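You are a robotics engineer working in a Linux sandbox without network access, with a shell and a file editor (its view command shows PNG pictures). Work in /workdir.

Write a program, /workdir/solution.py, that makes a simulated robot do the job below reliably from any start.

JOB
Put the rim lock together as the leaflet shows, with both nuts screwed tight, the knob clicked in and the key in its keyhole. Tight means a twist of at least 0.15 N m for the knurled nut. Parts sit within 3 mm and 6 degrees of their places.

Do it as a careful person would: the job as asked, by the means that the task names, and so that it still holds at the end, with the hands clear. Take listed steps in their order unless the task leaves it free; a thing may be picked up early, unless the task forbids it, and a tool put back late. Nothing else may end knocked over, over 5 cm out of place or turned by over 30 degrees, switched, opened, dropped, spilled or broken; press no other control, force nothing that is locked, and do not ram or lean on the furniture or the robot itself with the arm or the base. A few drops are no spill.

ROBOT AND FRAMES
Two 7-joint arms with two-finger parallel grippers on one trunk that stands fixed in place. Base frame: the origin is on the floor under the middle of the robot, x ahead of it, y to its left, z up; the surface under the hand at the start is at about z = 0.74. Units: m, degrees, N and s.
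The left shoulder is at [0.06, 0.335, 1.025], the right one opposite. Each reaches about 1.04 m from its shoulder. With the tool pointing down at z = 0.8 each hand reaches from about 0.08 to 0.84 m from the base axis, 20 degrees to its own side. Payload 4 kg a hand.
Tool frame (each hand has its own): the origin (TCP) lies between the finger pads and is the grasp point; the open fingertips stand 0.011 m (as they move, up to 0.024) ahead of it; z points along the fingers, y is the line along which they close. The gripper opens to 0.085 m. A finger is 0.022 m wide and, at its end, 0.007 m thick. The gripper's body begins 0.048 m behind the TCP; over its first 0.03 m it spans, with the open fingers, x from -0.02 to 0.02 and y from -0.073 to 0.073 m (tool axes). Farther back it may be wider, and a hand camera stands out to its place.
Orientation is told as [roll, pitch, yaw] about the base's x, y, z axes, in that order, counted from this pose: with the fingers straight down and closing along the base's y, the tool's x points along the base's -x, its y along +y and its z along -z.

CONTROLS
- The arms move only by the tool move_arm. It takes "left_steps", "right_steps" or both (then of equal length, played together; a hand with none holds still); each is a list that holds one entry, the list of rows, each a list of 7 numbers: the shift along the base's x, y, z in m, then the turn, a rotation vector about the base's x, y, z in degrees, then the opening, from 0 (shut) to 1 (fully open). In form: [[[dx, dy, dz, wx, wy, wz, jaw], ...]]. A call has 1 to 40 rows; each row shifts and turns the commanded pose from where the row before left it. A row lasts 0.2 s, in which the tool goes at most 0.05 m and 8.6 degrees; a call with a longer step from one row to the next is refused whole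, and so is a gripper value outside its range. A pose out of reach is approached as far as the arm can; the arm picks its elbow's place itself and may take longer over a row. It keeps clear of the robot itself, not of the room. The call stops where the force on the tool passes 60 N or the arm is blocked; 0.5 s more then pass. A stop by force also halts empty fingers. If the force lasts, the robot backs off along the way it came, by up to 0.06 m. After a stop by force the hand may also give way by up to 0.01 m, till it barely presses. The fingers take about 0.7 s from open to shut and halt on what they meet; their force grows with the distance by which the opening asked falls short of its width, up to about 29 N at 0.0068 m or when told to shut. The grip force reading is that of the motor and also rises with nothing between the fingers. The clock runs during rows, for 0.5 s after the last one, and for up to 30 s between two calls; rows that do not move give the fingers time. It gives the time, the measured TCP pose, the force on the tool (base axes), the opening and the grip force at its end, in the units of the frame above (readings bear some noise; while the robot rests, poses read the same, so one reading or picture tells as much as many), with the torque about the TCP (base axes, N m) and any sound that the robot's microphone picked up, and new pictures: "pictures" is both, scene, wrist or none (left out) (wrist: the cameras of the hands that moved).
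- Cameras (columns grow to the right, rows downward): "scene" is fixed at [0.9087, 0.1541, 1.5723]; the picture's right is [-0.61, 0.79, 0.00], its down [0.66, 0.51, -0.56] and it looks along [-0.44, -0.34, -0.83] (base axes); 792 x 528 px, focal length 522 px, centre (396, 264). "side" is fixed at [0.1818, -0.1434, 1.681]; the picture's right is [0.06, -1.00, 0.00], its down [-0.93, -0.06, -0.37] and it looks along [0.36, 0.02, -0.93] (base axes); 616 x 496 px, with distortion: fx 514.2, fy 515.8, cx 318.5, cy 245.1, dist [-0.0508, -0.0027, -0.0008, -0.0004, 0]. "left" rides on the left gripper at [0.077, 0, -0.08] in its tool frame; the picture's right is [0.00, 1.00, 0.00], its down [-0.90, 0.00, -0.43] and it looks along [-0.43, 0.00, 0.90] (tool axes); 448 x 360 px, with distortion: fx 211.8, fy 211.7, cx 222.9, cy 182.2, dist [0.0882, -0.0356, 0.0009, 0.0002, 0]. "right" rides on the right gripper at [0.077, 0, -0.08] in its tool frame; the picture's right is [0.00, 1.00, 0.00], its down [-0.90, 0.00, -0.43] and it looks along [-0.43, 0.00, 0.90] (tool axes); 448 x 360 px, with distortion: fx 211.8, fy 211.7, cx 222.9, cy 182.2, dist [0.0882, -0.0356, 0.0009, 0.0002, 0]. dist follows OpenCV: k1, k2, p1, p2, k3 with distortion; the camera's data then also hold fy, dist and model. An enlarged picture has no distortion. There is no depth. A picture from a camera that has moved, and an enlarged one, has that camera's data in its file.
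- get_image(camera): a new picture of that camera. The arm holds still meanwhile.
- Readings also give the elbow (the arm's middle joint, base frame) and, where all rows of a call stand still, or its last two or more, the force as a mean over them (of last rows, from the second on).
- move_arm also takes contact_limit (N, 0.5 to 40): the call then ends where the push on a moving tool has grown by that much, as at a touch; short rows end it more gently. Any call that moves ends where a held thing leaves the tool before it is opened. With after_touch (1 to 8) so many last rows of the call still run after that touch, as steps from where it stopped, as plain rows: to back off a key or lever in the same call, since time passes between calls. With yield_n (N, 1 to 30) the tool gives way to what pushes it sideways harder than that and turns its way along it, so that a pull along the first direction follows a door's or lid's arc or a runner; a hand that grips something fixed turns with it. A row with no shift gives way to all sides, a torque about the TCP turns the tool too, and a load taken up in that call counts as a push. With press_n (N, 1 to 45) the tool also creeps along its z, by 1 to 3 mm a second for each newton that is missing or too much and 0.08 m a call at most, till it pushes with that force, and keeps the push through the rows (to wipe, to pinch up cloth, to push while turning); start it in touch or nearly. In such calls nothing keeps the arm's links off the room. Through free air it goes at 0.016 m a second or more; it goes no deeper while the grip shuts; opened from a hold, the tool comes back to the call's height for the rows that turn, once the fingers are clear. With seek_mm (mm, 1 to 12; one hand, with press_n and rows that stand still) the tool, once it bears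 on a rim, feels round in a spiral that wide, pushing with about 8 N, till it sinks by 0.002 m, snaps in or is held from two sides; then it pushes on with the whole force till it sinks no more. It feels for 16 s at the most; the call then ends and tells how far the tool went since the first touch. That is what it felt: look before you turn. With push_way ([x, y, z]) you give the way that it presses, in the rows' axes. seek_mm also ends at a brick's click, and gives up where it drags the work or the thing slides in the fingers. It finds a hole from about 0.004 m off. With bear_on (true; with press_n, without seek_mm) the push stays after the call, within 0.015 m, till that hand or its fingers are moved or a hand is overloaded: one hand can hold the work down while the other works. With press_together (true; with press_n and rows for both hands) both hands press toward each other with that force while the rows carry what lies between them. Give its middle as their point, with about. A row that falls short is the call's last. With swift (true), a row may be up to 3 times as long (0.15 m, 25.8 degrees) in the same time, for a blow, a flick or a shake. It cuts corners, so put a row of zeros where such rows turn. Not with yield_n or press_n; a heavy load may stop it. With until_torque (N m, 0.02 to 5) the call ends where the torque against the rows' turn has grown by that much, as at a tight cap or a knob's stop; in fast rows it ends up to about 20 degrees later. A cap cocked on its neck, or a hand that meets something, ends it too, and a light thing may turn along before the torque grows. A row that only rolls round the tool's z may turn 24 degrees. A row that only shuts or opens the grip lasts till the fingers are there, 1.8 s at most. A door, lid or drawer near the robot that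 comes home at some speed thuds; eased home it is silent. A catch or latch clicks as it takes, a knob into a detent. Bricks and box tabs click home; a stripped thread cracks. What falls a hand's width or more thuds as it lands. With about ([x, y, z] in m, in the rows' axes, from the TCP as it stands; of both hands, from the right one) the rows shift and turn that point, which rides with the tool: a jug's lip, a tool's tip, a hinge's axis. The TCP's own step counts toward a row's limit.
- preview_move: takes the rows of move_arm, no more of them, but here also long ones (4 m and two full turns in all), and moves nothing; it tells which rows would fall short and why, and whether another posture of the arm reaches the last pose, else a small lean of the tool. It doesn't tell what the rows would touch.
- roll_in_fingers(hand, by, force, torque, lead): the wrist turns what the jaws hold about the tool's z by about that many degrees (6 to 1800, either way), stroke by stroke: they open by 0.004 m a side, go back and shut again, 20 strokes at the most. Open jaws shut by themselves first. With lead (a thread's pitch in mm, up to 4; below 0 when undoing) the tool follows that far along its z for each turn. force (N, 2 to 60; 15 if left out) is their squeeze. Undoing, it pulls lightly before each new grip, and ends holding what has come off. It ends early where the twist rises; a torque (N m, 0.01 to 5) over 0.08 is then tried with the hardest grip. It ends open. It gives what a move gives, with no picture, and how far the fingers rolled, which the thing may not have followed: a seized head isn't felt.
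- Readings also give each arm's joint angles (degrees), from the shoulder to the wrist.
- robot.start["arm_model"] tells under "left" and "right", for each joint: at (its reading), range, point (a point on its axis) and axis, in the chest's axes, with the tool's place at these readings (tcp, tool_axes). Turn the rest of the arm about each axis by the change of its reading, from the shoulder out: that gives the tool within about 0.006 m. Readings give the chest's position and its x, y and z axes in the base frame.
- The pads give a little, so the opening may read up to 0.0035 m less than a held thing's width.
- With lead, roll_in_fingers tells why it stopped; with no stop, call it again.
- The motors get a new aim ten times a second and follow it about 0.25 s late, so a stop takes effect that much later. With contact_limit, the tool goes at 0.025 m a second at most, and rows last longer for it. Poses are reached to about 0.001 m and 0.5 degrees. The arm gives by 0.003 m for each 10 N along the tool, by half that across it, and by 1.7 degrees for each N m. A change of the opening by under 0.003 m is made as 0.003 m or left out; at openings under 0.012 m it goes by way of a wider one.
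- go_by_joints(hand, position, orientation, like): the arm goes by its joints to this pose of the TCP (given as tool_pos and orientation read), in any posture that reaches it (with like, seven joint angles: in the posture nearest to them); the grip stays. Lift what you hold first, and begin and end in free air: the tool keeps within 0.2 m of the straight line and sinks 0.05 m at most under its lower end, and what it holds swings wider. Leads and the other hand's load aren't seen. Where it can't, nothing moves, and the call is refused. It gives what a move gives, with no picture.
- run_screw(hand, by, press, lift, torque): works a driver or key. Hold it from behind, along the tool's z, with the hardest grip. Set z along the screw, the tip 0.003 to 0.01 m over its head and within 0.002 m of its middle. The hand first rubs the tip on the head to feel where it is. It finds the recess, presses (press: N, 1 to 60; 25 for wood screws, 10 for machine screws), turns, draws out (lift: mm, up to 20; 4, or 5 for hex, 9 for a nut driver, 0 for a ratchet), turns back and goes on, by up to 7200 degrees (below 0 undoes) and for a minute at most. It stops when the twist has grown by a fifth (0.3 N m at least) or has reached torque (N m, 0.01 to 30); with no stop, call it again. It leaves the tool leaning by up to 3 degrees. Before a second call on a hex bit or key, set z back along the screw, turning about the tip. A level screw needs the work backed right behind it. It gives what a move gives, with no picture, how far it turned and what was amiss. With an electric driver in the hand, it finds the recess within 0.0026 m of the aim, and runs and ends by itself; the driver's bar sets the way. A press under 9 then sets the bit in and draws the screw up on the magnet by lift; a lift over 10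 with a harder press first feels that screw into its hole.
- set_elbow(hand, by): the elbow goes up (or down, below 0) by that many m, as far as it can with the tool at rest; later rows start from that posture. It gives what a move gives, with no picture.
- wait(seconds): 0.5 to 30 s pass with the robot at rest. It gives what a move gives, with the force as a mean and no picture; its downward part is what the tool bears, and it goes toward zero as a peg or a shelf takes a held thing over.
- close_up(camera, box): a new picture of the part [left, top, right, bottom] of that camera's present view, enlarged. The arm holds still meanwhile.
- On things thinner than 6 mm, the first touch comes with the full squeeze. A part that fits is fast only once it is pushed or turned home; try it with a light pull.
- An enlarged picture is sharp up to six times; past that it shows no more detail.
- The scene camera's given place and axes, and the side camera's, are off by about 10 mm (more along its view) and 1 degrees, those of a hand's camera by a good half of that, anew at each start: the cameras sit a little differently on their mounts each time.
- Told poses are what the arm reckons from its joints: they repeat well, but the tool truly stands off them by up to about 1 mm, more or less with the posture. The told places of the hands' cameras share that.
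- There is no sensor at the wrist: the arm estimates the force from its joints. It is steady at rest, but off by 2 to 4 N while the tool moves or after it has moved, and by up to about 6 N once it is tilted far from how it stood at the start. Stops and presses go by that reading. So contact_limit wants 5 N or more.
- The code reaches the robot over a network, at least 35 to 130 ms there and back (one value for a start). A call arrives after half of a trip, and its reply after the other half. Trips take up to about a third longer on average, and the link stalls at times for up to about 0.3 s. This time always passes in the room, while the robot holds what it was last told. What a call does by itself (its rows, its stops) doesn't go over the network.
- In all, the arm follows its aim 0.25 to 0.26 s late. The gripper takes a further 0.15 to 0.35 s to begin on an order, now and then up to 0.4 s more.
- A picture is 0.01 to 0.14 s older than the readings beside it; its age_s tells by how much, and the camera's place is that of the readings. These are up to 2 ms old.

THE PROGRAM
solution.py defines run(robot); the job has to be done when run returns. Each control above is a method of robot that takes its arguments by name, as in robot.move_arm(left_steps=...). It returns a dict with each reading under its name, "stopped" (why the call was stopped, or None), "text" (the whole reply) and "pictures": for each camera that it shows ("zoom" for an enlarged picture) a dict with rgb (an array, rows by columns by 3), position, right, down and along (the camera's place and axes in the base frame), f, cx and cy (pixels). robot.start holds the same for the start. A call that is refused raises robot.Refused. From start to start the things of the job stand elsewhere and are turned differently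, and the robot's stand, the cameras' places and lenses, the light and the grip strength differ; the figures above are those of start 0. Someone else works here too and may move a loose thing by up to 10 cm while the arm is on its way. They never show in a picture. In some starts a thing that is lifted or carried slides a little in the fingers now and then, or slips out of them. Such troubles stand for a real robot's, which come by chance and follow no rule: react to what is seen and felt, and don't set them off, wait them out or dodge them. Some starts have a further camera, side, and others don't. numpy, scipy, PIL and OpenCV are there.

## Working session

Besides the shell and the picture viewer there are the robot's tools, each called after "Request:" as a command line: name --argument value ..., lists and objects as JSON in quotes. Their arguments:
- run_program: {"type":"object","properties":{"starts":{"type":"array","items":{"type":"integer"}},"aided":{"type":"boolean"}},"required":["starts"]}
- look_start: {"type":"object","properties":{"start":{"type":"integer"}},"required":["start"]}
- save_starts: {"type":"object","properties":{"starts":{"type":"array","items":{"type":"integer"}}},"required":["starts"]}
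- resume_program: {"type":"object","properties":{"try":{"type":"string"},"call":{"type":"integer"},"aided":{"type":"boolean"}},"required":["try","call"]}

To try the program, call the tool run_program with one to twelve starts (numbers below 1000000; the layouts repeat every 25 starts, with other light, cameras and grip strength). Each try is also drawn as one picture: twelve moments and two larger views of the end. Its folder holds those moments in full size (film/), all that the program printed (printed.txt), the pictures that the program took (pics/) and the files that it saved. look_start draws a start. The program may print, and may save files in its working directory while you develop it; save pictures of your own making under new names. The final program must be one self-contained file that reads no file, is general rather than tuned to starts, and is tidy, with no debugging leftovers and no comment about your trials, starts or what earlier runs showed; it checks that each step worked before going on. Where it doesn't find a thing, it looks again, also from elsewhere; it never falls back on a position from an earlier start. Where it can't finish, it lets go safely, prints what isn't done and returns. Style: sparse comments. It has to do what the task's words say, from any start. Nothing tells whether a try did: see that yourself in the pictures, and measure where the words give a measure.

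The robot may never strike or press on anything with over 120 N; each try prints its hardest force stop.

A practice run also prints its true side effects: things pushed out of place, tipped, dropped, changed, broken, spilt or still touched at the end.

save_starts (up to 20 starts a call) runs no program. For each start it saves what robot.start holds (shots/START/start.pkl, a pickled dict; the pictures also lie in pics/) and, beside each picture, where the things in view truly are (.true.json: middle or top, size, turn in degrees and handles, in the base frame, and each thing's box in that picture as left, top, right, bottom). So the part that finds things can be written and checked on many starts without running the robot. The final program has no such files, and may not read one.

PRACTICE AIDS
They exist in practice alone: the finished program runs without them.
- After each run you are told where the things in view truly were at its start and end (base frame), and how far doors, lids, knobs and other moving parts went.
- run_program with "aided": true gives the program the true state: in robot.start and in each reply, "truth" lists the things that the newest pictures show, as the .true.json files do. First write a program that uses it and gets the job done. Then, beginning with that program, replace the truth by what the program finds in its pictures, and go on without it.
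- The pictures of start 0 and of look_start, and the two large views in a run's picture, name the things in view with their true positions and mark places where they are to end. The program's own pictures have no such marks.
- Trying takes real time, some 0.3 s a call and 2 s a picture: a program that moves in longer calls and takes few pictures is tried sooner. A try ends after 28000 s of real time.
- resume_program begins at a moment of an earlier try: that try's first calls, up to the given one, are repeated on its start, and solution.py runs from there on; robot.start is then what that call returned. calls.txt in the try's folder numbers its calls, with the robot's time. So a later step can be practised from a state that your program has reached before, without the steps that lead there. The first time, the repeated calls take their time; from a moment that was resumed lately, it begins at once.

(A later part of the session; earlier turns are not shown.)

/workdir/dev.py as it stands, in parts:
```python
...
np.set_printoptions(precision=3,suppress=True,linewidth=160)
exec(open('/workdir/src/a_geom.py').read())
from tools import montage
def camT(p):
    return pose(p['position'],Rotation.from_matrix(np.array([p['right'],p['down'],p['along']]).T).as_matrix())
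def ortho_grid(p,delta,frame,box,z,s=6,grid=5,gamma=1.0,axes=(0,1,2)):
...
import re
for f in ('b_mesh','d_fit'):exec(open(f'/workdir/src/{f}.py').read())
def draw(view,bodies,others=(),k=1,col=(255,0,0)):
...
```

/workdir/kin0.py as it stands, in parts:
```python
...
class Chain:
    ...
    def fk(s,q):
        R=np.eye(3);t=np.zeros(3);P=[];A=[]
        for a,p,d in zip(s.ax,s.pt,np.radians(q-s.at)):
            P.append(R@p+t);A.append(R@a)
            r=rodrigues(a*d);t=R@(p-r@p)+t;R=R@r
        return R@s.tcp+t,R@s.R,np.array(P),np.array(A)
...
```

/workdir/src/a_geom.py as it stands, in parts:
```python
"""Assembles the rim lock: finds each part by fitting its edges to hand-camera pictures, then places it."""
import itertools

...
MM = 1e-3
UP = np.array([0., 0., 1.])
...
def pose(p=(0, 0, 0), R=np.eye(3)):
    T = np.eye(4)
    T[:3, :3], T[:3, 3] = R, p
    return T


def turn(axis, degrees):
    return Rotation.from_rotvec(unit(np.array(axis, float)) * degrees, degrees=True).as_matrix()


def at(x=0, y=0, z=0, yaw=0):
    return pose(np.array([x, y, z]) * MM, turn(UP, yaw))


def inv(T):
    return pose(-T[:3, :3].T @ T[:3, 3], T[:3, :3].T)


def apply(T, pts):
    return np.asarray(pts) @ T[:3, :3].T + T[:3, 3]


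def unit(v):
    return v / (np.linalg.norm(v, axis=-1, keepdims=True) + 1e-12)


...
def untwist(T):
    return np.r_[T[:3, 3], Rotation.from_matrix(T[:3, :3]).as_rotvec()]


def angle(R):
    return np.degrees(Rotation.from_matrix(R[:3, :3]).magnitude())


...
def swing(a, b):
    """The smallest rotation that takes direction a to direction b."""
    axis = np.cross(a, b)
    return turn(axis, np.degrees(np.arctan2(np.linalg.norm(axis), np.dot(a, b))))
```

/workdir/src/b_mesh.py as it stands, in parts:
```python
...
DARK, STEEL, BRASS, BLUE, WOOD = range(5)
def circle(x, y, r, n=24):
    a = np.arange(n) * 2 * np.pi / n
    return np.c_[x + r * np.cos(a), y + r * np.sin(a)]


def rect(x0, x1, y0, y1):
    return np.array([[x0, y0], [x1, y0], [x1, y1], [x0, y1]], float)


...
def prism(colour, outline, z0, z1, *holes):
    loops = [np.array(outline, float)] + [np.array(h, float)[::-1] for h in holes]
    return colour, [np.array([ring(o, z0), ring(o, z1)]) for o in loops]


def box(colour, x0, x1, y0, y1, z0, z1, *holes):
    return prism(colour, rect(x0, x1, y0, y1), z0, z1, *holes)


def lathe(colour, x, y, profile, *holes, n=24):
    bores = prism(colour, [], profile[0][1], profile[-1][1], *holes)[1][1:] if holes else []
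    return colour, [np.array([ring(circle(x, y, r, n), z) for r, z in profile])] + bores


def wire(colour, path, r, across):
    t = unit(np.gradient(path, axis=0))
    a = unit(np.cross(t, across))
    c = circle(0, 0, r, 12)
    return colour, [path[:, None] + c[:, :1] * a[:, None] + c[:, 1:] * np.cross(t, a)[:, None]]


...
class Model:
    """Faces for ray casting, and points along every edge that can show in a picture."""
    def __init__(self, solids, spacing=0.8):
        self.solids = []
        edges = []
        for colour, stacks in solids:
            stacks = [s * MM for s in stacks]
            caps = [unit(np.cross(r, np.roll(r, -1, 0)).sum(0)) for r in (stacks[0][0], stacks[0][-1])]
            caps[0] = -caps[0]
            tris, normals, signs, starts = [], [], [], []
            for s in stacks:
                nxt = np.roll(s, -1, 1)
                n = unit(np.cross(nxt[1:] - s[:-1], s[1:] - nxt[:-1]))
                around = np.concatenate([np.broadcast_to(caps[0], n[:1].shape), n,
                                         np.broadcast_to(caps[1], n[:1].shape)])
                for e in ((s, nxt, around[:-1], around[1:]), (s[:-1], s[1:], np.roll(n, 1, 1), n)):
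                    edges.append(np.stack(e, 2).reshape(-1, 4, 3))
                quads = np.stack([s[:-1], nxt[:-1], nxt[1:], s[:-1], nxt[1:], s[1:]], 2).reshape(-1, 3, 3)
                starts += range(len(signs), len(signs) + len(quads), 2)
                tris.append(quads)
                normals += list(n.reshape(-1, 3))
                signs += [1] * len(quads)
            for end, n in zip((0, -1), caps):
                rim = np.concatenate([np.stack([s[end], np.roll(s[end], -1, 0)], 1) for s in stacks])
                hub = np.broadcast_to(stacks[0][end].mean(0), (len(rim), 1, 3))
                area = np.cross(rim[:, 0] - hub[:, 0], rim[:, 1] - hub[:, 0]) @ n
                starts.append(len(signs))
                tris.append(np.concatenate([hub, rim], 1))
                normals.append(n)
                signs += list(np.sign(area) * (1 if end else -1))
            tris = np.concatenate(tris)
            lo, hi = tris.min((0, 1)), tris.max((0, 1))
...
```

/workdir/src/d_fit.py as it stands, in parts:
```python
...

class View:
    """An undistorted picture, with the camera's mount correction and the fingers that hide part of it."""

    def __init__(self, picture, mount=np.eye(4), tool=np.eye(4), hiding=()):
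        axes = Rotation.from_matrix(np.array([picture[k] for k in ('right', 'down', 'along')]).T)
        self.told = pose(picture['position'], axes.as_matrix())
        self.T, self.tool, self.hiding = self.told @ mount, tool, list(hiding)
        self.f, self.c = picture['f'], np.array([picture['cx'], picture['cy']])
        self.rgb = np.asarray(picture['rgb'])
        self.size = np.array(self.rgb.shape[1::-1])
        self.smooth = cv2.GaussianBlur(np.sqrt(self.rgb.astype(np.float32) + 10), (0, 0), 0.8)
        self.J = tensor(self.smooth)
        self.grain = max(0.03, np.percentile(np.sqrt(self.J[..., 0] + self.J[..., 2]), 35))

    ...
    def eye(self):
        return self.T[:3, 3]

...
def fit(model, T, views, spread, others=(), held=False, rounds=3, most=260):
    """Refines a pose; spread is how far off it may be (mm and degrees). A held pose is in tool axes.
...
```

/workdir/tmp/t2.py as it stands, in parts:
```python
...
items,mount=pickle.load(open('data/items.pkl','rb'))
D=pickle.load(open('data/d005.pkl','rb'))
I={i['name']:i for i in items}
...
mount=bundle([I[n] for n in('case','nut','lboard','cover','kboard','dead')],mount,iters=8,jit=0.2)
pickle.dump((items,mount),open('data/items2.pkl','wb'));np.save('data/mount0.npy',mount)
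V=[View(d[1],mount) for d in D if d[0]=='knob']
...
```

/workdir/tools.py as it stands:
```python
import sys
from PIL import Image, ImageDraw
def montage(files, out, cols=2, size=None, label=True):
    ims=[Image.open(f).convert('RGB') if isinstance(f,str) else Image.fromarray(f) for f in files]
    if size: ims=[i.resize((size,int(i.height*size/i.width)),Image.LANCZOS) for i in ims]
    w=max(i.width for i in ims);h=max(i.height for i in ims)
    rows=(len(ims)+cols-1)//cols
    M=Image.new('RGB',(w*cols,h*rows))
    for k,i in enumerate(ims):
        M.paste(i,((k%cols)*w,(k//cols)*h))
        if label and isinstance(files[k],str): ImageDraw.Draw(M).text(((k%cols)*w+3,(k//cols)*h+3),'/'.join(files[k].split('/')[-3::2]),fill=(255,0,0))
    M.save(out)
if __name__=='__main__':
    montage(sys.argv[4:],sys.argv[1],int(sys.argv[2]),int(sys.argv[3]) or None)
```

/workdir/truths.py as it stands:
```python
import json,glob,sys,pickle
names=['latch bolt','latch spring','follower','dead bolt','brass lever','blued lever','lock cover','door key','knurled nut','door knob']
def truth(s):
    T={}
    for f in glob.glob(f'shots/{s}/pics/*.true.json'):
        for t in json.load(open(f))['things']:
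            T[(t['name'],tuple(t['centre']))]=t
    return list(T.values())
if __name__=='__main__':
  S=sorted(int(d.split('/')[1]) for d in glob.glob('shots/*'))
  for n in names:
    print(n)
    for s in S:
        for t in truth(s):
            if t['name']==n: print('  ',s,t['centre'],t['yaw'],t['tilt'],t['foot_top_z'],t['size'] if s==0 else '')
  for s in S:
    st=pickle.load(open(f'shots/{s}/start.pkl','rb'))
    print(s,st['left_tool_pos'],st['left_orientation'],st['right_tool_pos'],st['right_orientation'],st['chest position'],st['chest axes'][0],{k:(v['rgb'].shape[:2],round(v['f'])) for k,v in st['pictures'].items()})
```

View /workdir/tmp/m.png

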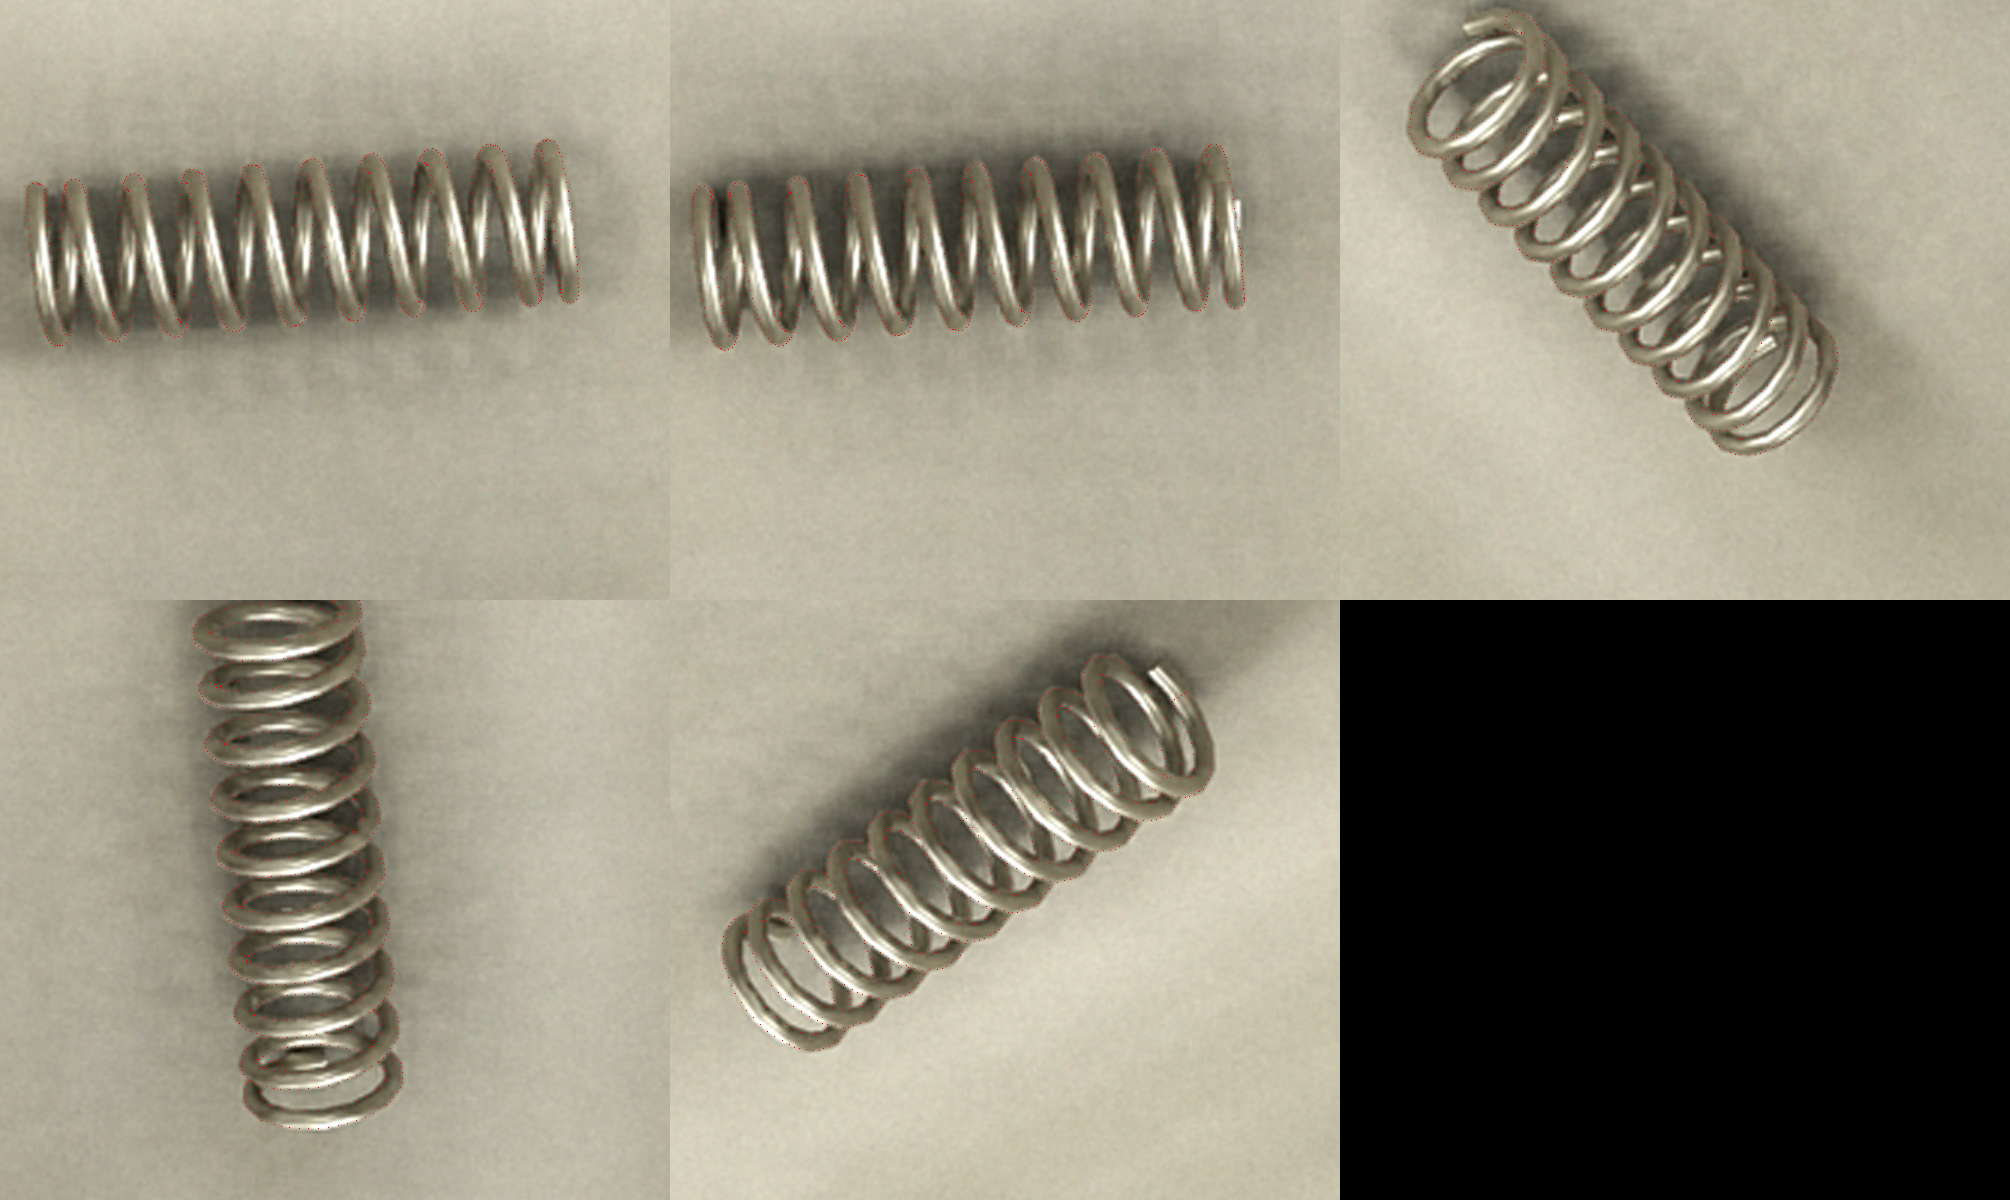

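```bash
cd /workdir; python3 - <<'E'
s=open('src/b_mesh.py').read()
s=s.replace("""        self.solids = []
        edges = []
""","""        self.solids, self.faces = [], []
        edges = []
""")
s=s.replace("""            for end, n in zip((0, -1), caps):
""","""            self.faces += [stacks[0][0], stacks[0][-1], *tris[0]]
            for end, n in zip((0, -1), caps):
""")
open('src/b_mesh.py','w').write(s)
E
cat > src/c_shapes.py <<'E'
# The kit. In the case's frame x points to the bolts' openings, y to the latch's side, and z = 0 on the bench.

FLOOR, RIM = 14.3, 36
POSTS, PINS, HUB, KEYHOLE = [(-58, -34), (58, 2)], [(0, -24), (26, -24)], (-24, 2), (16, -1)
PITCH = 3.51


def case_shape():
    inner = [(-72.1, -49.1), (72.1, -49.1), (72.1, -35.8), (75, -35.8), (75, -12.2), (72.1, -12.2), (72.1, 17.4),
             (75, 17.4), (75, 36.8), (72.1, 36.8), (72.1, 49.1), (-72.1, 49.1)]
    wall = [(75, 36.8), (75, 52), (-75, 52), (-75, -52), (75, -52), (75, -35.8), (72.1, -35.8), (72.1, -49.1),
            (-72.1, -49.1), (-72.1, 49.1), (72.1, 49.1), (72.1, 36.8)]
    lugs = [(x, y, 20.4) for x in (-66, -46) for y in (20.1, 34.2)] + [(2.2, y, 21.5) for y in (21.1, 33.3)]
    return Model([
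        box(WOOD, -81.8, 64.9, -65.6, 65.6, 0, 11.5),
        prism(DARK, inner, 11.5, FLOOR, circle(*HUB, 6.8), circle(*KEYHOLE, 3.8)),
        prism(DARK, wall, 11.5, RIM), box(DARK, 72.1, 75, -12.2, 17.4, 11.5, RIM),
        *[lathe(DARK, *p, [(4.5, FLOOR), (4.5, 35.8)]) for p in POSTS],
        *[lathe(STEEL, *p, [(3, 35.8), (3, 45.2), (2, 46.3)], n=16) for p in POSTS],
        *[lathe(DARK, *p, [(3, FLOOR), (3, 28.6), (1.4, 30.7)], n=16) for p in PINS],
        lathe(DARK, -17.8, 15.6, [(2, FLOOR), (2, 21.2), (0.5, 23.2)], n=12),
        *[box(DARK, x - 2.7, x + 2.7, y - 1.4, y + 1.4, FLOOR, top) for x, y, top in lugs]])


def lever_board_shape():
    return Model([
        box(WOOD, -49.5, 49.5, -62, 62, 0, 7.6), box(WOOD, 19, 43, 4, 39.5, 7.6, 11.4, circle(31, 16, 6.7)),
        *[box(WOOD, -37, 7.4, y - 5.8, y + 5.8, 7.6, 17) for y in (0, -38)],
        *[box(WOOD, x - 2.7, x + 2.7, y - 1.4, y + 1.4, 7.6, 14) for x in (-27.2, -7.3) for y in (32.9, 46.8)]])


def key_board_shape():
    return Model([
        box(WOOD, -49.5, 46, -61.6, 61.6, 0, 7.6),
        box(WOOD, -34, -6.2, 12.2, 39.9, 7.6, 38.7, rect(-24.9, -15.7, 21.5, 30.7)),
        box(WOOD, 13.8, 45.5, 14.2, 37.9, 7.6, 31.7, rect(22, 37.6, 22.4, 30.1)),
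        *[lathe(WOOD, x, -31.8, [(2.5, 7.6), (2.5, 15), (1, 17)], n=12) for x in (-24.4, 22.5)]])


def spring_shape():
    turns = np.linspace(-4.9, 4.9, 148)
    z = np.interp(turns, [-4.9, -4.2, 4.2, 4.9], [-15.6, -4.2 * PITCH, 4.2 * PITCH, 15.6])
    path = np.c_[4.4 * np.cos(2 * np.pi * turns), 4.4 * np.sin(2 * np.pi * turns), z]
    return Model([wire(STEEL, path, 0.55, UP)])


def latch_shape():
    bar = [(-63.8, -12.9), (-55.1, -12.9), (-55.1, -3.8), (32, -3.8), (32, 3.8), (-63.8, 3.8)]
    head = [(32, -8.7), (50.9, -8.7), (61.9, 6.6), (61.9, 8.8), (32, 8.8)]
    return Model([prism(STEEL, bar, 0, 10.4), prism(BRASS, head, 0, 14)])


def follower_shape():
    square = rect(-4.3, 4.3, -4.3, 4.3)
    return Model([lathe(BRASS, 0, 0, [(6, 0), (6, 2.7)], square),
                  lathe(BRASS, 0, 0, [(8.9, 2.7), (8.9, 19.6), (8.4, 20.3)], square),
                  box(BRASS, -3.3, 3.3, 8.2, 18.2, 2.7, 10.6)])


def dead_bolt_shape():
    return Model([box(STEEL, -9.7, 52.4, -9.8, 9.8, 0, 5.7, circle(0, 0, 3.6), circle(26, 0, 3.6)),
                  box(STEEL, 52.4, 75.8, -10.8, 10.8, 0, 14)])


def lever_shape(colour, side):
    outline = [(-8.9, -4.8), (-8, -6.9), (-5.8, -8.2), (5.9, -9.9), (34, -9.9), (35.4, -9.4), (35.9, -7.9), (35.9, 8),
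               (35.5, 9.4), (34, 9.9), (18.2, 9.9), (5.8, 7.8), (-5.4, 7.8), (-7.6, 7.1), (-8.9, 4.7)]
    gate = np.array([(12, 1.4), (22.5, 1.4), (22.5, -3.6), (29.6, -3.6), (29.6, 3.6), (23.1, 3.6), (23.1, 4.6),
                     (12, 4.6)])
    return Model([prism(colour, outline, 0, 4, circle(0, 0, 3.5), (gate * [1, side])[::side])])


def cover_shape():
    keyhole = np.r_[circle(*KEYHOLE, 3.5)[3:-2], [(18.9, -3), (28.3, -3), (28.3, 1), (18.9, 1)]]
    return Model([box(DARK, -75, 75, -52, 52, 0, 2, keyhole, circle(*HUB, 6.2), *[circle(*p, 3.5) for p in POSTS]),
                  lathe(DARK, *HUB, [(13, 2), (13, 14)], circle(*HUB, 6.2), n=32)])


def nut_shape():
    bore = circle(0, 0, 3.1)
    return Model([lathe(BRASS, 0, 0, [(7, 0), (7, 5)], bore),
                  lathe(BRASS, 0, 0, [(12.6, 5), (12.6, 10.5), (11.6, 12.9)], bore, n=32)])


def knob_shape():
    profile = [(11, 30), (11, 34), (7.5, 37), (7.5, 44), (16, 47.3), (22, 55), (22, 61.5), (17.3, 68.5), (8, 71.4),
               (1, 72)]
    return Model([box(STEEL, -3.8, 3.8, -3.8, 3.8, 0, 30), lathe(BRASS, 0, 0, profile, n=32)])


def key_shape():
    a = np.linspace(-np.pi / 2, 1.5 * np.pi, 25)
    return Model([lathe(STEEL, 0, 0, [(3, 0), (3, 44.1), (4, 44.8), (4, 46.7), (2.8, 50.8)], n=16),
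                  box(STEEL, 2.6, 11.2, -1.5, 1.5, 4.1, 14.5),
                  wire(STEEL, np.c_[10.5 * np.cos(a), 0 * a, 59.9 + 9.3 * np.sin(a)], 2.15, [0, 1, 0])])


E
cat > src/f_arm.py <<'E'
# The arms.

DOWNWARD = np.diag([-1., 1., -1.])
STROKE, REACH = 85.3, 0.726


def tip(width):
    """How far the fingertips stand ahead of the TCP at this opening, in mm."""
    return np.sqrt(57 ** 2 - (width / 2 - 5.5) ** 2) - 32.7


def hand_blocks(width):
    w, t = width / 2, tip(width)
    right = [(-11, 11, w, w + 7, t - 38, t), (-7.5, 7.5, w + 7, w + 13.5, t - 38, t - 6.5)]
    fingers = right + [(x0, x1, -y1, -y0, z0, z1) for x0, x1, y0, y1, z0, z1 in right]
    links = [(-15, 15, -w - 33, w + 33, t - 65, t - 38), (-20, 20, -73, 73, -100, t - 65)]
    rest = [(-58, 42, -42, 42, -170, -78), (57, 97, -20, 20, -100, -60), (40, 90, -38, 38, -175, -100),
            (-50, 50, -50, 50, -370, -170)]
    return fingers, links, rest


def skin(blocks, spacing):
    points = []
    for b in blocks:
        ends = np.reshape(b, (3, 2))
        grid = np.stack(np.meshgrid(*[np.linspace(lo, hi, int((hi - lo) / spacing) + 2) for lo, hi in ends]), -1)
        points.append(grid[((grid == ends[:, 0]) | (grid == ends[:, 1])).any(-1)])
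    return np.concatenate(points) * MM


@functools.cache
def hand_points(width):
    fingers, links, rest = hand_blocks(width)
    return skin(fingers, 3.5), np.r_[skin(links, 9), skin(rest, 16)]


@functools.cache
def hand_shape(width):
    fingers, links, _ = hand_blocks(width)
    return Model([box(DARK, *(np.array(b) + [-1, 1, -.3, .3, 0, 1])) for b in fingers + links], spacing=50)


class Arm:
    def __init__(self, robot, side):
        self.robot, self.side, self.sign = robot, side, 1 if side == 'right' else -1
        start = robot.start
        model = start['arm_model'][side]
        chest = pose(start['chest position'], np.array(start['chest axes']).T)
        joints = apply(chest, [*model['point'], model['tcp']])
        self.shoulder = np.r_[joints[0, :2], joints[1, 2]]
        self.upper, self.fore, self.hand = np.linalg.norm(np.diff(joints[1::2], axis=0), axis=1)
        self.read(start)
        self.aim, self.jaw, self.parked = self.T, 1, False
        self.lens = start['pictures'][side]
        self.camera, self.mount = inv(self.T) @ camera_pose(self.lens), np.eye(4)

    def read(self, reply):
        self.T = pose(reply[self.side + '_tool_pos'],
                      Rotation.from_euler('xyz', reply[self.side + '_orientation'], degrees=True).as_matrix() @ DOWNWARD)
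        self.width = reply[self.side + '_grip_width'] / MM
        self.force = np.array(reply[self.side + '_ft_force'])
        self.reply = reply

    def wrist(self, T):
        return T[..., :3, 3] - self.hand * T[..., :3, 2] - self.shoulder

    def joints(self, T):
        """The elbow-up joint angles for one or many tool poses."""
        w = self.wrist(T)
        r, d = np.hypot(w[..., 0], w[..., 1]), np.linalg.norm(w, axis=-1)
        bend = np.arccos(np.clip((d ** 2 - self.upper ** 2 - self.fore ** 2) / (2 * self.upper * self.fore), -1, 1))
        lift = np.arctan2(r, w[..., 2]) - np.arctan2(self.fore * np.sin(bend), self.upper + self.fore * np.cos(bend))
        azimuth = np.arctan2(w[..., 1], w[..., 0])
        M = Rotation.from_euler('ZY', np.stack([azimuth, lift + bend], -1)).inv().as_matrix() @ T[..., :3, :3]
        return np.degrees(np.stack([
            self.sign * azimuth, lift, 0 * lift, bend, -self.sign * np.arctan2(M[..., 1, 2], M[..., 0, 2]),
            np.arccos(np.clip(M[..., 2, 2], -1, 1)), -self.sign * np.arctan2(-M[..., 2, 1], M[..., 2, 0])], -1))

    def tool(self, q):
        def rotation(axes, *angles):
            return Rotation.from_euler(axes, np.stack(angles, -1), degrees=True).as_matrix()
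        upper = rotation('ZY', self.sign * q[0], q[1])
        fore = rotation('ZY', self.sign * q[0], q[1] + q[3])
        R = fore @ rotation('ZYZ', -self.sign * q[4], q[5], 180 - self.sign * q[6])
        return pose(self.shoulder + self.upper * upper[:, 2] + self.fore * fore[:, 2] + self.hand * R[:, 2], R)

    def strain(self, T):
        """Zero for an easy posture, infinite for one out of reach."""
        q, d = np.abs(self.joints(T)), np.linalg.norm(self.wrist(T), axis=-1)
        able = ((d < REACH) & (q[..., 0] < 110) & (q[..., 3] < 138) & (q[..., 4] < 120) & (q[..., 5] > 12)
                & (q[..., 5] < 112) & (q[..., 6] < 163))
        cost = (np.maximum(d - 0.67, 0) / 0.05) ** 2 + np.maximum(q[..., 6] - 135, 0) / 40 + (q[..., 4] / 90) ** 2
        return np.where(able, cost + np.maximum(28 - q[..., 5], 0) / 16, np.inf)

    def raised(self, T, by):
        """The pose lifted, and drawn in if the arm would fall short."""
        T = pose(UP * by) @ T
        w = self.wrist(T)
        spare = np.sqrt(max(REACH ** 2 - w[2] ** 2, 0)) - np.hypot(*w[:2]) - 1e-4
        return pose(min(spare, 0) * unit(w * [1, 1, 0])) @ T

    def rows(self, rows, **options):
        steps = {self.side + '_steps': [[[*map(float, row), float(self.jaw)] for row in rows]]}
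        self.read(self.robot.move_arm(**steps, pictures='none', **options))
        return self.reply['stopped']

    def move(self, T, step=20, **options):
        """Goes in a straight line, step mm a row; returns why it stopped early, if it did."""
        shift = T[:3, 3] - self.aim[:3, 3]
        spin = Rotation.from_matrix(T[:3, :3] @ self.aim[:3, :3].T).as_rotvec(degrees=True)
        n = int(np.ceil(max(np.linalg.norm(shift) / (step * MM), np.linalg.norm(spin) / 6, 1)))
        for first in range(0, n, 40):
            stopped = self.rows([np.r_[shift, spin] / n] * min(40, n - first), **options)
            if stopped:
                self.aim = pose(self.T[:3, 3], T[:3, :3] if np.linalg.norm(spin) < 1 else self.T[:3, :3])
                return stopped
        self.aim = T
        return None

    def swing_to(self, T):
        orientation = Rotation.from_matrix(T[:3, :3] @ DOWNWARD).as_euler('xyz', degrees=True)
        self.read(self.robot.go_by_joints(hand=self.side, position=T[:3, 3].tolist(), orientation=orientation.tolist(),
                                          like=self.joints(T).tolist()))
        self.aim = self.T if self.reply['stopped'] else T
        return self.reply['stopped']

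    def open(self, width):
        self.jaw = np.clip(width / STROKE, 0, 1)
        self.rows([np.zeros(6)])

    def park(self):
        if not self.parked:
            self.swing_to(pose([0.33, -0.55 * self.sign, 1.08], turn(UP, 90 * self.sign) @ DOWNWARD))
            self.parked = True

    def photo(self, points, zoom):
        """A view of these points, joined from as many enlarged pictures as it takes."""
        lens = self.lens
        size = np.array(lens['rgb'].shape[1::-1])
        K = np.array([[lens['f'], 0, lens['cx']], [0, lens.get('fy', lens['f']), lens['cy']], [0, 0, 1]])
        seen = apply(inv(self.T @ self.camera @ self.mount), points)
        seen = np.clip(seen / np.maximum(seen[:, 2:], 0.01), -1.1, 1.1)
        uv = cv2.projectPoints(seen, np.zeros(3), np.zeros(3), K, np.array(lens.get('dist', np.zeros(5))))[0][:, 0]
        half = size / zoom / 2
        spans = []
        for lo, hi, h, full in zip(uv.min(0), uv.max(0), half, size):
            lo, hi = np.clip([lo, hi], 0, full)
            n = max(1, int(np.ceil((hi - lo - 0.2 * h) / (1.8 * h))))
            spans.append(np.clip(np.linspace(lo + h, hi - h, n) if n > 1 else [(lo + hi) / 2], h, full - h))
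        tiles = []
        for centre in itertools.product(*spans):
            self.read(self.robot.close_up(camera=self.side, box=np.r_[centre - half, centre + half].tolist()))
            tiles.append(self.reply['pictures']['zoom'])
        return View(join(tiles), self.mount, self.T, [(hand_shape(round(self.width)), self.T)])


E
python3 - <<'E'
s=open('/workdir/src/d_fit.py').read()
s=s.replace('''class View:
''','''def camera_pose(picture):
    axes = Rotation.from_matrix(np.array([picture[k] for k in ('right', 'down', 'along')]).T)
    return pose(picture['position'], axes.as_matrix())


def join(tiles):
    """One picture from overlapping ones that were taken from the same place."""
    if len(tiles) == 1:
        return tiles[0]
    f = np.mean([t['f'] for t in tiles])
    size = np.array(tiles[0]['rgb'].shape[1::-1])
    corners = np.array([(np.array([[0, 0], size - 1]) - [t['cx'], t['cy']]) * f / t['f'] for t in tiles])
    lo, hi = corners[:, 0].min(0), corners[:, 1].max(0)
    u, v = np.meshgrid(*[np.minimum(np.arange(n), np.arange(n)[::-1]) + 0.1 for n in size])
    feather = (np.minimum(u, 20) * np.minimum(v, 20))[..., None]
    total = 0
    for t in tiles:
        k = f / t['f']
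        warp = np.array([[k, 0, -k * t['cx'] - lo[0]], [0, k, -k * t['cy'] - lo[1]]])
        total += cv2.warpAffine(np.dstack([t['rgb'] * feather, feather]).astype(np.float32), warp,
                                tuple((hi - lo).astype(int)))
    covered = total[..., 3] > 0.005
    nearest = ndimage.distance_transform_edt(~covered, return_distances=False, return_indices=True)
    total = total[tuple(nearest)]
    return dict(tiles[-1], rgb=np.rint(total[..., :3] / total[..., 3:]).astype(np.uint8), f=f, cx=-lo[0], cy=-lo[1])


class View:
''')
s=s.replace('''        axes = Rotation.from_matrix(np.array([picture[k] for k in ('right', 'down', 'along')]).T)
        self.told = pose(picture['position'], axes.as_matrix())
''','''        self.told = camera_pose(picture)
''')
open('/workdir/src/d_fit.py','w').write(s)
s=open('/workdir/src/a_geom.py').read()
s=s.replace("import itertools","import functools\nimport itertools")
open('/workdir/src/a_geom.py','w').write(s)
s=open('/workdir/dev.py').read()
s=s.replace("for f in ('b_mesh','d_fit'):exec(open(f'/workdir/src/{f}.py').read())","for f in sorted(glob.glob('/workdir/src/[b-y]_*.py')):exec(compile(open(f).read(),f,'exec'))")
open('/workdir/dev.py','w').write(s)
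E
cat > build <<'E'
#!/bin/bash
# ./build [extra dev files]: joins src into solution.py
cd /workdir; cat src/[a-y]_*.py "$@" > solution.py; python3 -m py_compile solution.py && wc -l solution.py
E
chmod +x build
cat > tmp/t.py <<'E'
from dev import *
exec(open('kin0.py').read().replace('Rot.','Rotation.'))
st=pickle.load(open('shots/0/start.pkl','rb'))
class R:start=st
rng=np.random.default_rng(0)
for side in('left','right'):
    a=Arm(R,side);c=Chain(st,side);print(a.shoulder,a.upper,a.fore,a.hand,a.camera)
    for i in range(4):
        T=pose([rng.uniform(.3,.7),rng.uniform(-.2,.2),.85],turn(rng.normal(size=3)*[1,1,0],20)@turn(UP,rng.uniform(0,360))@DOWNWARD)
        q=a.joints(T);p,Rm,_,_=c.fk(q);print(q.round(0),(p-T[:3,3])*1e3,angle(Rm.T@T[:3,:3]),np.abs(a.tool(q)-T).max(),a.strain(T))
print([len(p) for p in hand_points(20)])
D=pickle.load(open('data/d005.pkl','rb'));M=np.load('data/mount0.npy')
V=[View(D[i][1],M) for i in (57,64,71,78)]
m=case_shape();T,s=fit(m,at(607,-140.7,740,-90),V,[1,1,1,.3,.3,.3],most=600);print(T,s)
W=[View(join([D[i][1] for i in range(k,k+6)]),M) for k in(58,65)]
print(fit(m,T,W,[1,1,1,.3,.3,.3],most=600))
montage([draw(v,[(m,T)]) for v in W],'tmp/m.png',2,950)
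E
./py tmp/t.py
```

```text
[0.06  0.33  1.025] 0.4207663106322615 0.3144985621344276 0.30950001615509115 [[ 0.001 -0.903 -0.43   0.078]
 [ 1.     0.     0.001 -0.   ]
 [-0.001 -0.43   0.903 -0.081]
 [ 0.     0.     0.     1.   ]]
[ 46.  81.   0.   0.  12. 115. 169.] [-6.645  5.189 -1.334] 0.023032422138541998 0.005901080526607552 inf
[ 26.  33.   0. 107.  -3.  21. 156.] [-0.626 -1.014  0.059] 0.020025586976069137 8.187894806610529e-16 0.9811598276360056
[ 39.  63.   0.  41.  -8.  57. -50.] [-0.741 -0.711  0.068] 0.02297060020036479 1.942890293094024e-16 0.15282289976946492
[ 37.  48.   0.  73. -14.  74. -84.] [-0.775 -0.824  0.135] 0.022409783802428817 6.661338147750939e-16 0.023752281644054487
[ 0.06  -0.33   1.025] 0.42081760881925073 0.31436614911941396 0.30950042003209244 [[-0.    -0.903 -0.43   0.077]
 [ 1.    -0.     0.001 -0.001]
 [-0.001 -0.43   0.903 -0.08 ]
 [ 0.     0.     0.     1.   ]]
[41. 43.  0. 85. 26. 51. -3.] [-1.286  1.098 -0.166] 0.01510662575812771 4.440892098500626e-16 0.08036589935411124
[ 27.  66.   0.  35.  -4.  99. -95.] [-0.845  1.503 -0.005] 0.018127638156119272 5.551115123125783e-16 0.42263802288481134
[  40.   64.    0.   39.  -18.   86. -101.] [-1.147  1.286  0.133] 0.020023185616377545 8.326672684688674e-16 0.28861442513700425
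[ 26.  34.   0. 105. -12.  23.  28.] [-0.884  1.488  0.05 ] 0.01854895319380636 3.3306690738754696e-16 0.3416824069174611
[852, 1568]
[[ 0.004  1.     0.002  0.607]
 [-1.     0.004 -0.001 -0.141]
 [-0.001 -0.002  1.     0.739]
 [ 0.     0.     0.     1.   ]] 0.6825510892236878
(array([[ 0.004,  1.   ,  0.002,  0.607],
       [-1.   ,  0.004, -0.003, -0.141],
       [-0.003, -0.002,  1.   ,  0.74 ],
       [ 0.   ,  0.   ,  0.   ,  1.   ]]), np.float64(0.7207348293577639))
```

View /workdir/tmp/m.png

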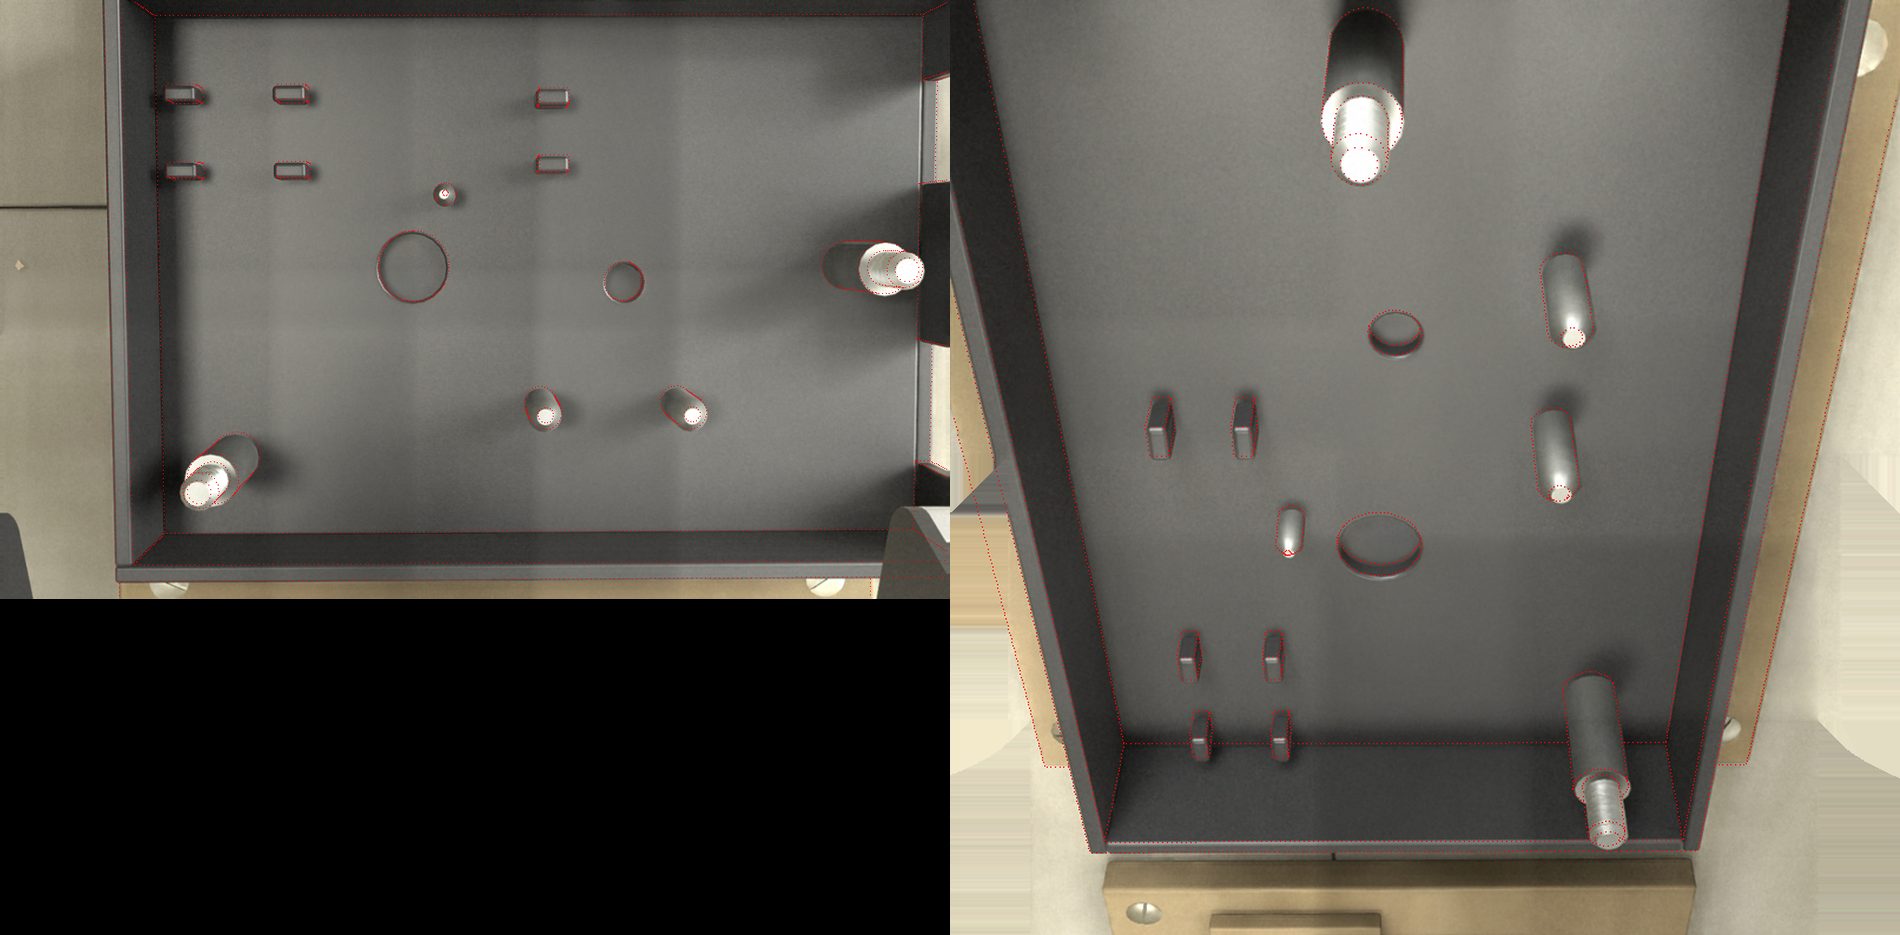

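```bash
cd /workdir; cat > tmp/t.py <<'E'
from dev import *
np.set_printoptions(precision=5)
D=pickle.load(open('data/d005.pkl','rb'))
X=np.array([inv(pose(d[2],d[3]))@camT(d[1]) for d in D[:85]])
print(X[:,:3,3].mean(0)*1e3,X[:,:3,3].std(0)*1e3,np.std([untwist(inv(X[0])@x)[3:]*57.3 for x in X],0))
print(D[3][1]['position'],D[3][1]['right'])
for s in range(12):
    st=pickle.load(open(f'shots/{s}/start.pkl','rb'))
    class R:start=st
    print(s,[(Arm(R,side).camera[:3,3]*1e3).round(2) for side in('left','right')],st['pictures']['left']['f'],st['pictures']['left']['dist'])
from truths import *
U=[]
for s in range(12):
    T=truth(s);c=[t for t in T if t['name']=='brass lever'][0]['centre']
    C=pose([c[0]+.038,c[1]-.191,.74],turn(UP,-90))
    for t in T:
        if t['name'] in names:U.append(apply(inv(C),t['centre'])*1e3)
    print(s,C[:2,3],sorted({(t['name'],*np.rint(apply(inv(C),t['centre'])*1e3).astype(int).tolist()) for t in T if t['name'] not in names}))
print(np.min(U,0),np.max(U,0))
E
./py tmp/t.py
cat > tmp/main.py <<'E'
def run(robot):
    import pickle
    arms=[Arm(robot,s) for s in('left','right')]
    out=[]
    for a in arms:a.park();print(a.reply['clock'])
    for a in arms:
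        a.parked=False
        for x,y in ((0.38,0.3),(0.68,0.3),(0.68,0.08),(0.38,0.08)):
            y=-a.sign*y
            best=None
            for yaw in range(0,360,15):
              for off in (0,8,16):
                for pull in (0,.04,.08,.12):
                  target=np.array([x,y,.74])
                  eye=target+UP*.36+pull*unit((a.shoulder-target)*[1,1,0])
                  R=swing(-UP,unit(target-eye))@turn(UP,yaw)@DOWNWARD@turn([0,1,0],off)
                  T=pose(eye-R@a.camera[:3,3],R)
                  c=a.strain(T)+pull*20+abs(off-8)/16+np.abs(a.joints(T)-a.joints(a.T)).max()/100
                  if best is None or c<best[0]:best=c,T
            T=best[1];a.swing_to(T)
            t=a.reply['clock']
            cam=a.T@a.camera
            v=a.photo(apply(cam,np.array([[-.62,-.8,1],[.62,-.8,1],[.62,.06,1],[-.62,.06,1]])),4)
            print(a.side,x,y,best[0],T[:3,3],a.joints(T).round(),v.size,t,a.reply['clock'])
            out.append((a.side,dict(rgb=v.rgb,f=v.f,cx=v.c[0],cy=v.c[1],position=v.told[:3,3],right=v.told[:3,0],down=v.told[:3,1],along=v.told[:3,2]),a.T))
        a.park()
    pickle.dump(out,open('survey.pkl','wb'))
E
./build tmp/main.py
```

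```text
[ 76.8316    0.29732 -79.82893] [0.8136  0.76103 0.2278 ] [0.06851 0.06637 0.03589]
[ 0.4484 -0.2111  0.9142] [ 1.      0.0003 -0.0011]
0 [array([ 77.6,  -0.1, -81.5]), array([ 76.56,  -1.2 , -80.13])] 211.8 [ 0.0882 -0.0356  0.0009  0.0002  0.    ]
1 [array([ 76.6 ,   0.14, -81.5 ]), array([ 77.6,   0.6, -80. ])] 211.8 [ 0.0882 -0.0356  0.0009  0.0002  0.    ]
2 [array([ 77.  ,   0.39, -81.3 ]), array([ 77.56,  -0.82, -79.94])] 211.8 [ 0.0882 -0.0356  0.0009  0.0002  0.    ]
3 [array([ 76.9 ,   0.29, -81.2 ]), array([ 78. ,   0. , -79.9])] 211.8 [ 0.0882 -0.0356  0.0009  0.0002  0.    ]
4 [array([ 76.3,  -0.1, -81.1]), array([ 77.46,   0.4 , -79.84])] 211.8 [ 0.0882 -0.0356  0.0009  0.0002  0.    ]
5 [array([ 76.6 ,   0.13, -81.4 ]), array([ 78.2 ,   0.47, -79.9 ])] 211.8 [ 0.0882 -0.0356  0.0009  0.0002  0.    ]
6 [array([ 76.76,   0.34, -80.83]), array([ 77.64,  -0.3 , -79.86])] 211.8 [ 0.0882 -0.0356  0.0009  0.0002  0.    ]
7 [array([ 76.56,   0.09, -80.93]), array([ 76.96,   0.6 , -80.03])] 211.8 [ 0.0882 -0.0356  0.0009  0.0002  0.    ]
8 [array([ 76.7,  -0.5, -81.5]), array([ 76.9 ,   1.07, -79.8 ])] 211.8 [ 0.0882 -0.0356  0.0009  0.0002  0.    ]
9 [array([ 77.2,  -0.6, -81.5]), array([ 76.26,   0.6 , -79.83])] 211.8 [ 0.0882 -0.0356  0.0009  0.0002  0.    ]
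10 [array([ 76.9 ,   0.16, -81.  ]), array([ 77.96,  -0.16, -79.74])] 211.8 [ 0.0882 -0.0356  0.0009  0.0002  0.    ]
11 [array([ 76.7 ,   0.33, -81.4 ]), array([ 78.06,  -0.66, -80.14])] 211.8 [ 0.0882 -0.0356  0.0009  0.0002  0.    ]
0 [ 0.607 -0.14 ] [('door board', -360, -45, 41), ('door board', -360, -5, 41), ('door board', -360, 35, 41), ('oak peg', -361, -137, 27), ('oak peg', -323, -137, 27)]
1 [0.658 0.009] [('door board', -361, -46, 41), ('door board', -361, -6, 41), ('oak peg', -400, -138, 27), ('oak peg', -362, -138, 27), ('oak peg', -324, -138, 27)]
2 [ 0.557 -0.14 ] [('door board', -360, -45, 41), ('door board', -360, -5, 41), ('door board', -360, 35, 41), ('oak peg', -361, -137, 27), ('oak peg', -323, -137, 27)]
3 [0.608 0.009] [('door board', -361, -46, 41), ('door board', -361, -6, 41), ('oak peg', -400, -138, 27), ('oak peg', -362, -138, 27), ('oak peg', -324, -138, 27)]
4 [ 0.557 -0.09 ] [('door board', -360, -45, 41), ('door board', -360, -5, 41), ('oak peg', -399, -137, 27), ('oak peg', -361, -137, 27), ('oak peg', -323, -137, 27)]
5 [0.557 0.01 ] [('door board', -360, -45, 41), ('door board', -360, -5, 41), ('oak peg', -399, -137, 27), ('oak peg', -361, -137, 27), ('oak peg', -323, -137, 27)]
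6 [0.557 0.06 ] [('door board', -360, -45, 41), ('door board', -360, -5, 41), ('door board', -360, 35, 41), ('door board', -360, 75, 41), ('oak peg', -323, -137, 27)]
7 [0.657 0.01 ] [('door board', -360, -45, 41), ('door board', -360, -5, 41), ('oak peg', -399, -137, 27), ('oak peg', -361, -137, 27), ('oak peg', -323, -137, 27)]
8 [ 0.707 -0.14 ] [('door board', -360, -45, 41), ('door board', -360, -5, 41), ('oak peg', -399, -137, 27), ('oak peg', -361, -137, 27), ('oak peg', -323, -137, 27)]
9 [ 0.658 -0.091] [('door board', -361, -46, 41), ('door board', -361, -6, 41), ('oak peg', -400, -138, 27), ('oak peg', -362, -138, 27), ('oak peg', -324, -138, 27)]
10 [0.658 0.009] [('door board', -361, -46, 41), ('door board', -361, -6, 41), ('oak peg', -400, -138, 27), ('oak peg', -362, -138, 27), ('oak peg', -324, -138, 27)]
11 [ 0.557 -0.14 ] [('door board', -360, -45, 41), ('door board', -360, -5, 41), ('door board', -360, 35, 41), ('door board', -360, 75, 41), ('oak peg', -323, -137, 27)]
[-264. -240.    5.] [262. 141.  47.]
666 solution.py
```

Request:
run_program --starts '[5]'

```text
start 5: the program crashed; ended at 25 s after 4 calls; force stops 0; side effects: none; picture: runs/008_start5/film.png
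truly, at the start (base frame, m): latch bolt middle [0.376, -0.252, 0.747], turned 138.0 degrees; latch spring middle [0.521, -0.111, 0.753], turned -129.0 degrees; follower middle [0.641, 0.072, 0.748], turned -88.0 degrees; dead bolt middle [0.378, -0.105, 0.747], turned -81.0 degrees; brass lever middle [0.519, 0.201, 0.759], turned -90.0 degrees; blued lever middle [0.557, 0.201, 0.759], turned -90.0 degrees; lock cover middle [0.404, 0.22, 0.747], turned -141.0 degrees; door key middle [0.583, -0.183, 0.784], turned -90.0 degrees; knurled nut middle [0.456, -0.096, 0.746], turned -50.0 degrees; knurled nut middle [0.612, 0.143, 0.754], turned -49.0 degrees; door knob middle [0.5, 0.031, 0.787], turned -100.0 degrees; oak peg middle [0.42, 0.333, 0.767], turned -90.0 degrees; door board middle [0.512, 0.37, 0.781], turned -90.0 degrees; oak peg middle [0.42, 0.371, 0.767], turned -90.0 degrees; door board middle [0.552, 0.37, 0.781], turned -90.0 degrees; oak peg middle [0.42, 0.409, 0.767], turned -90.0 degrees
truly, at the end (base frame, m): latch bolt middle [0.376, -0.252, 0.747], turned 138.0 degrees; latch spring middle [0.521, -0.111, 0.753], turned -129.0 degrees; follower middle [0.641, 0.072, 0.748], turned -88.0 degrees; dead bolt middle [0.378, -0.105, 0.747], turned -81.0 degrees; brass lever middle [0.519, 0.201, 0.759], turned -90.0 degrees; blued lever middle [0.557, 0.201, 0.759], turned -90.0 degrees; lock cover middle [0.404, 0.22, 0.747], turned -141.0 degrees; door key middle [0.583, -0.183, 0.784], turned -90.0 degrees; knurled nut middle [0.456, -0.096, 0.746], turned -50.0 degrees; knurled nut middle [0.612, 0.143, 0.754], turned -49.0 degrees; door knob middle [0.5, 0.031, 0.787], turned -100.0 degrees; oak peg middle [0.42, 0.333, 0.767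], turned -90.0 degrees; oak peg middle [0.42, 0.371, 0.767], turned -90.0 degrees; oak peg middle [0.42, 0.409, 0.767], turned -90.0 degrees; door board middle [0.512, 0.37, 0.781], turned -90.0 degrees; door board middle [0.552, 0.37, 0.781], turned -90.0 degrees
10.9
21.5
Traceback (most recent call last):
  File "solution.py", line 662, in run
    v=a.photo(apply(cam,np.array([[-.62,-.8,1],[.62,-.8,1],[.62,.06,1],[-.62,.06,1]])),4)
  File "solution.py", line 635, in photo
    self.read(self.robot.close_up(camera=self.side, box=np.r_[centre - half, centre + half].tolist()))
    ~~~~~~~~~^^^^^^^^^^^^^^^^^^^^^^^^^^^^^^^^^^^^^^^^^^^^^^^^^^^^^^^^^^^^^^^^^^^^^^^^^^^^^^^^^^^^^^^^^
  File "solution.py", line 541, in read
    self.T = pose(reply[self.side + '_tool_pos'],
                  ~~~~~^^^^^^^^^^^^^^^^^^^^^^^^^
KeyError: 'left_tool_pos'
```

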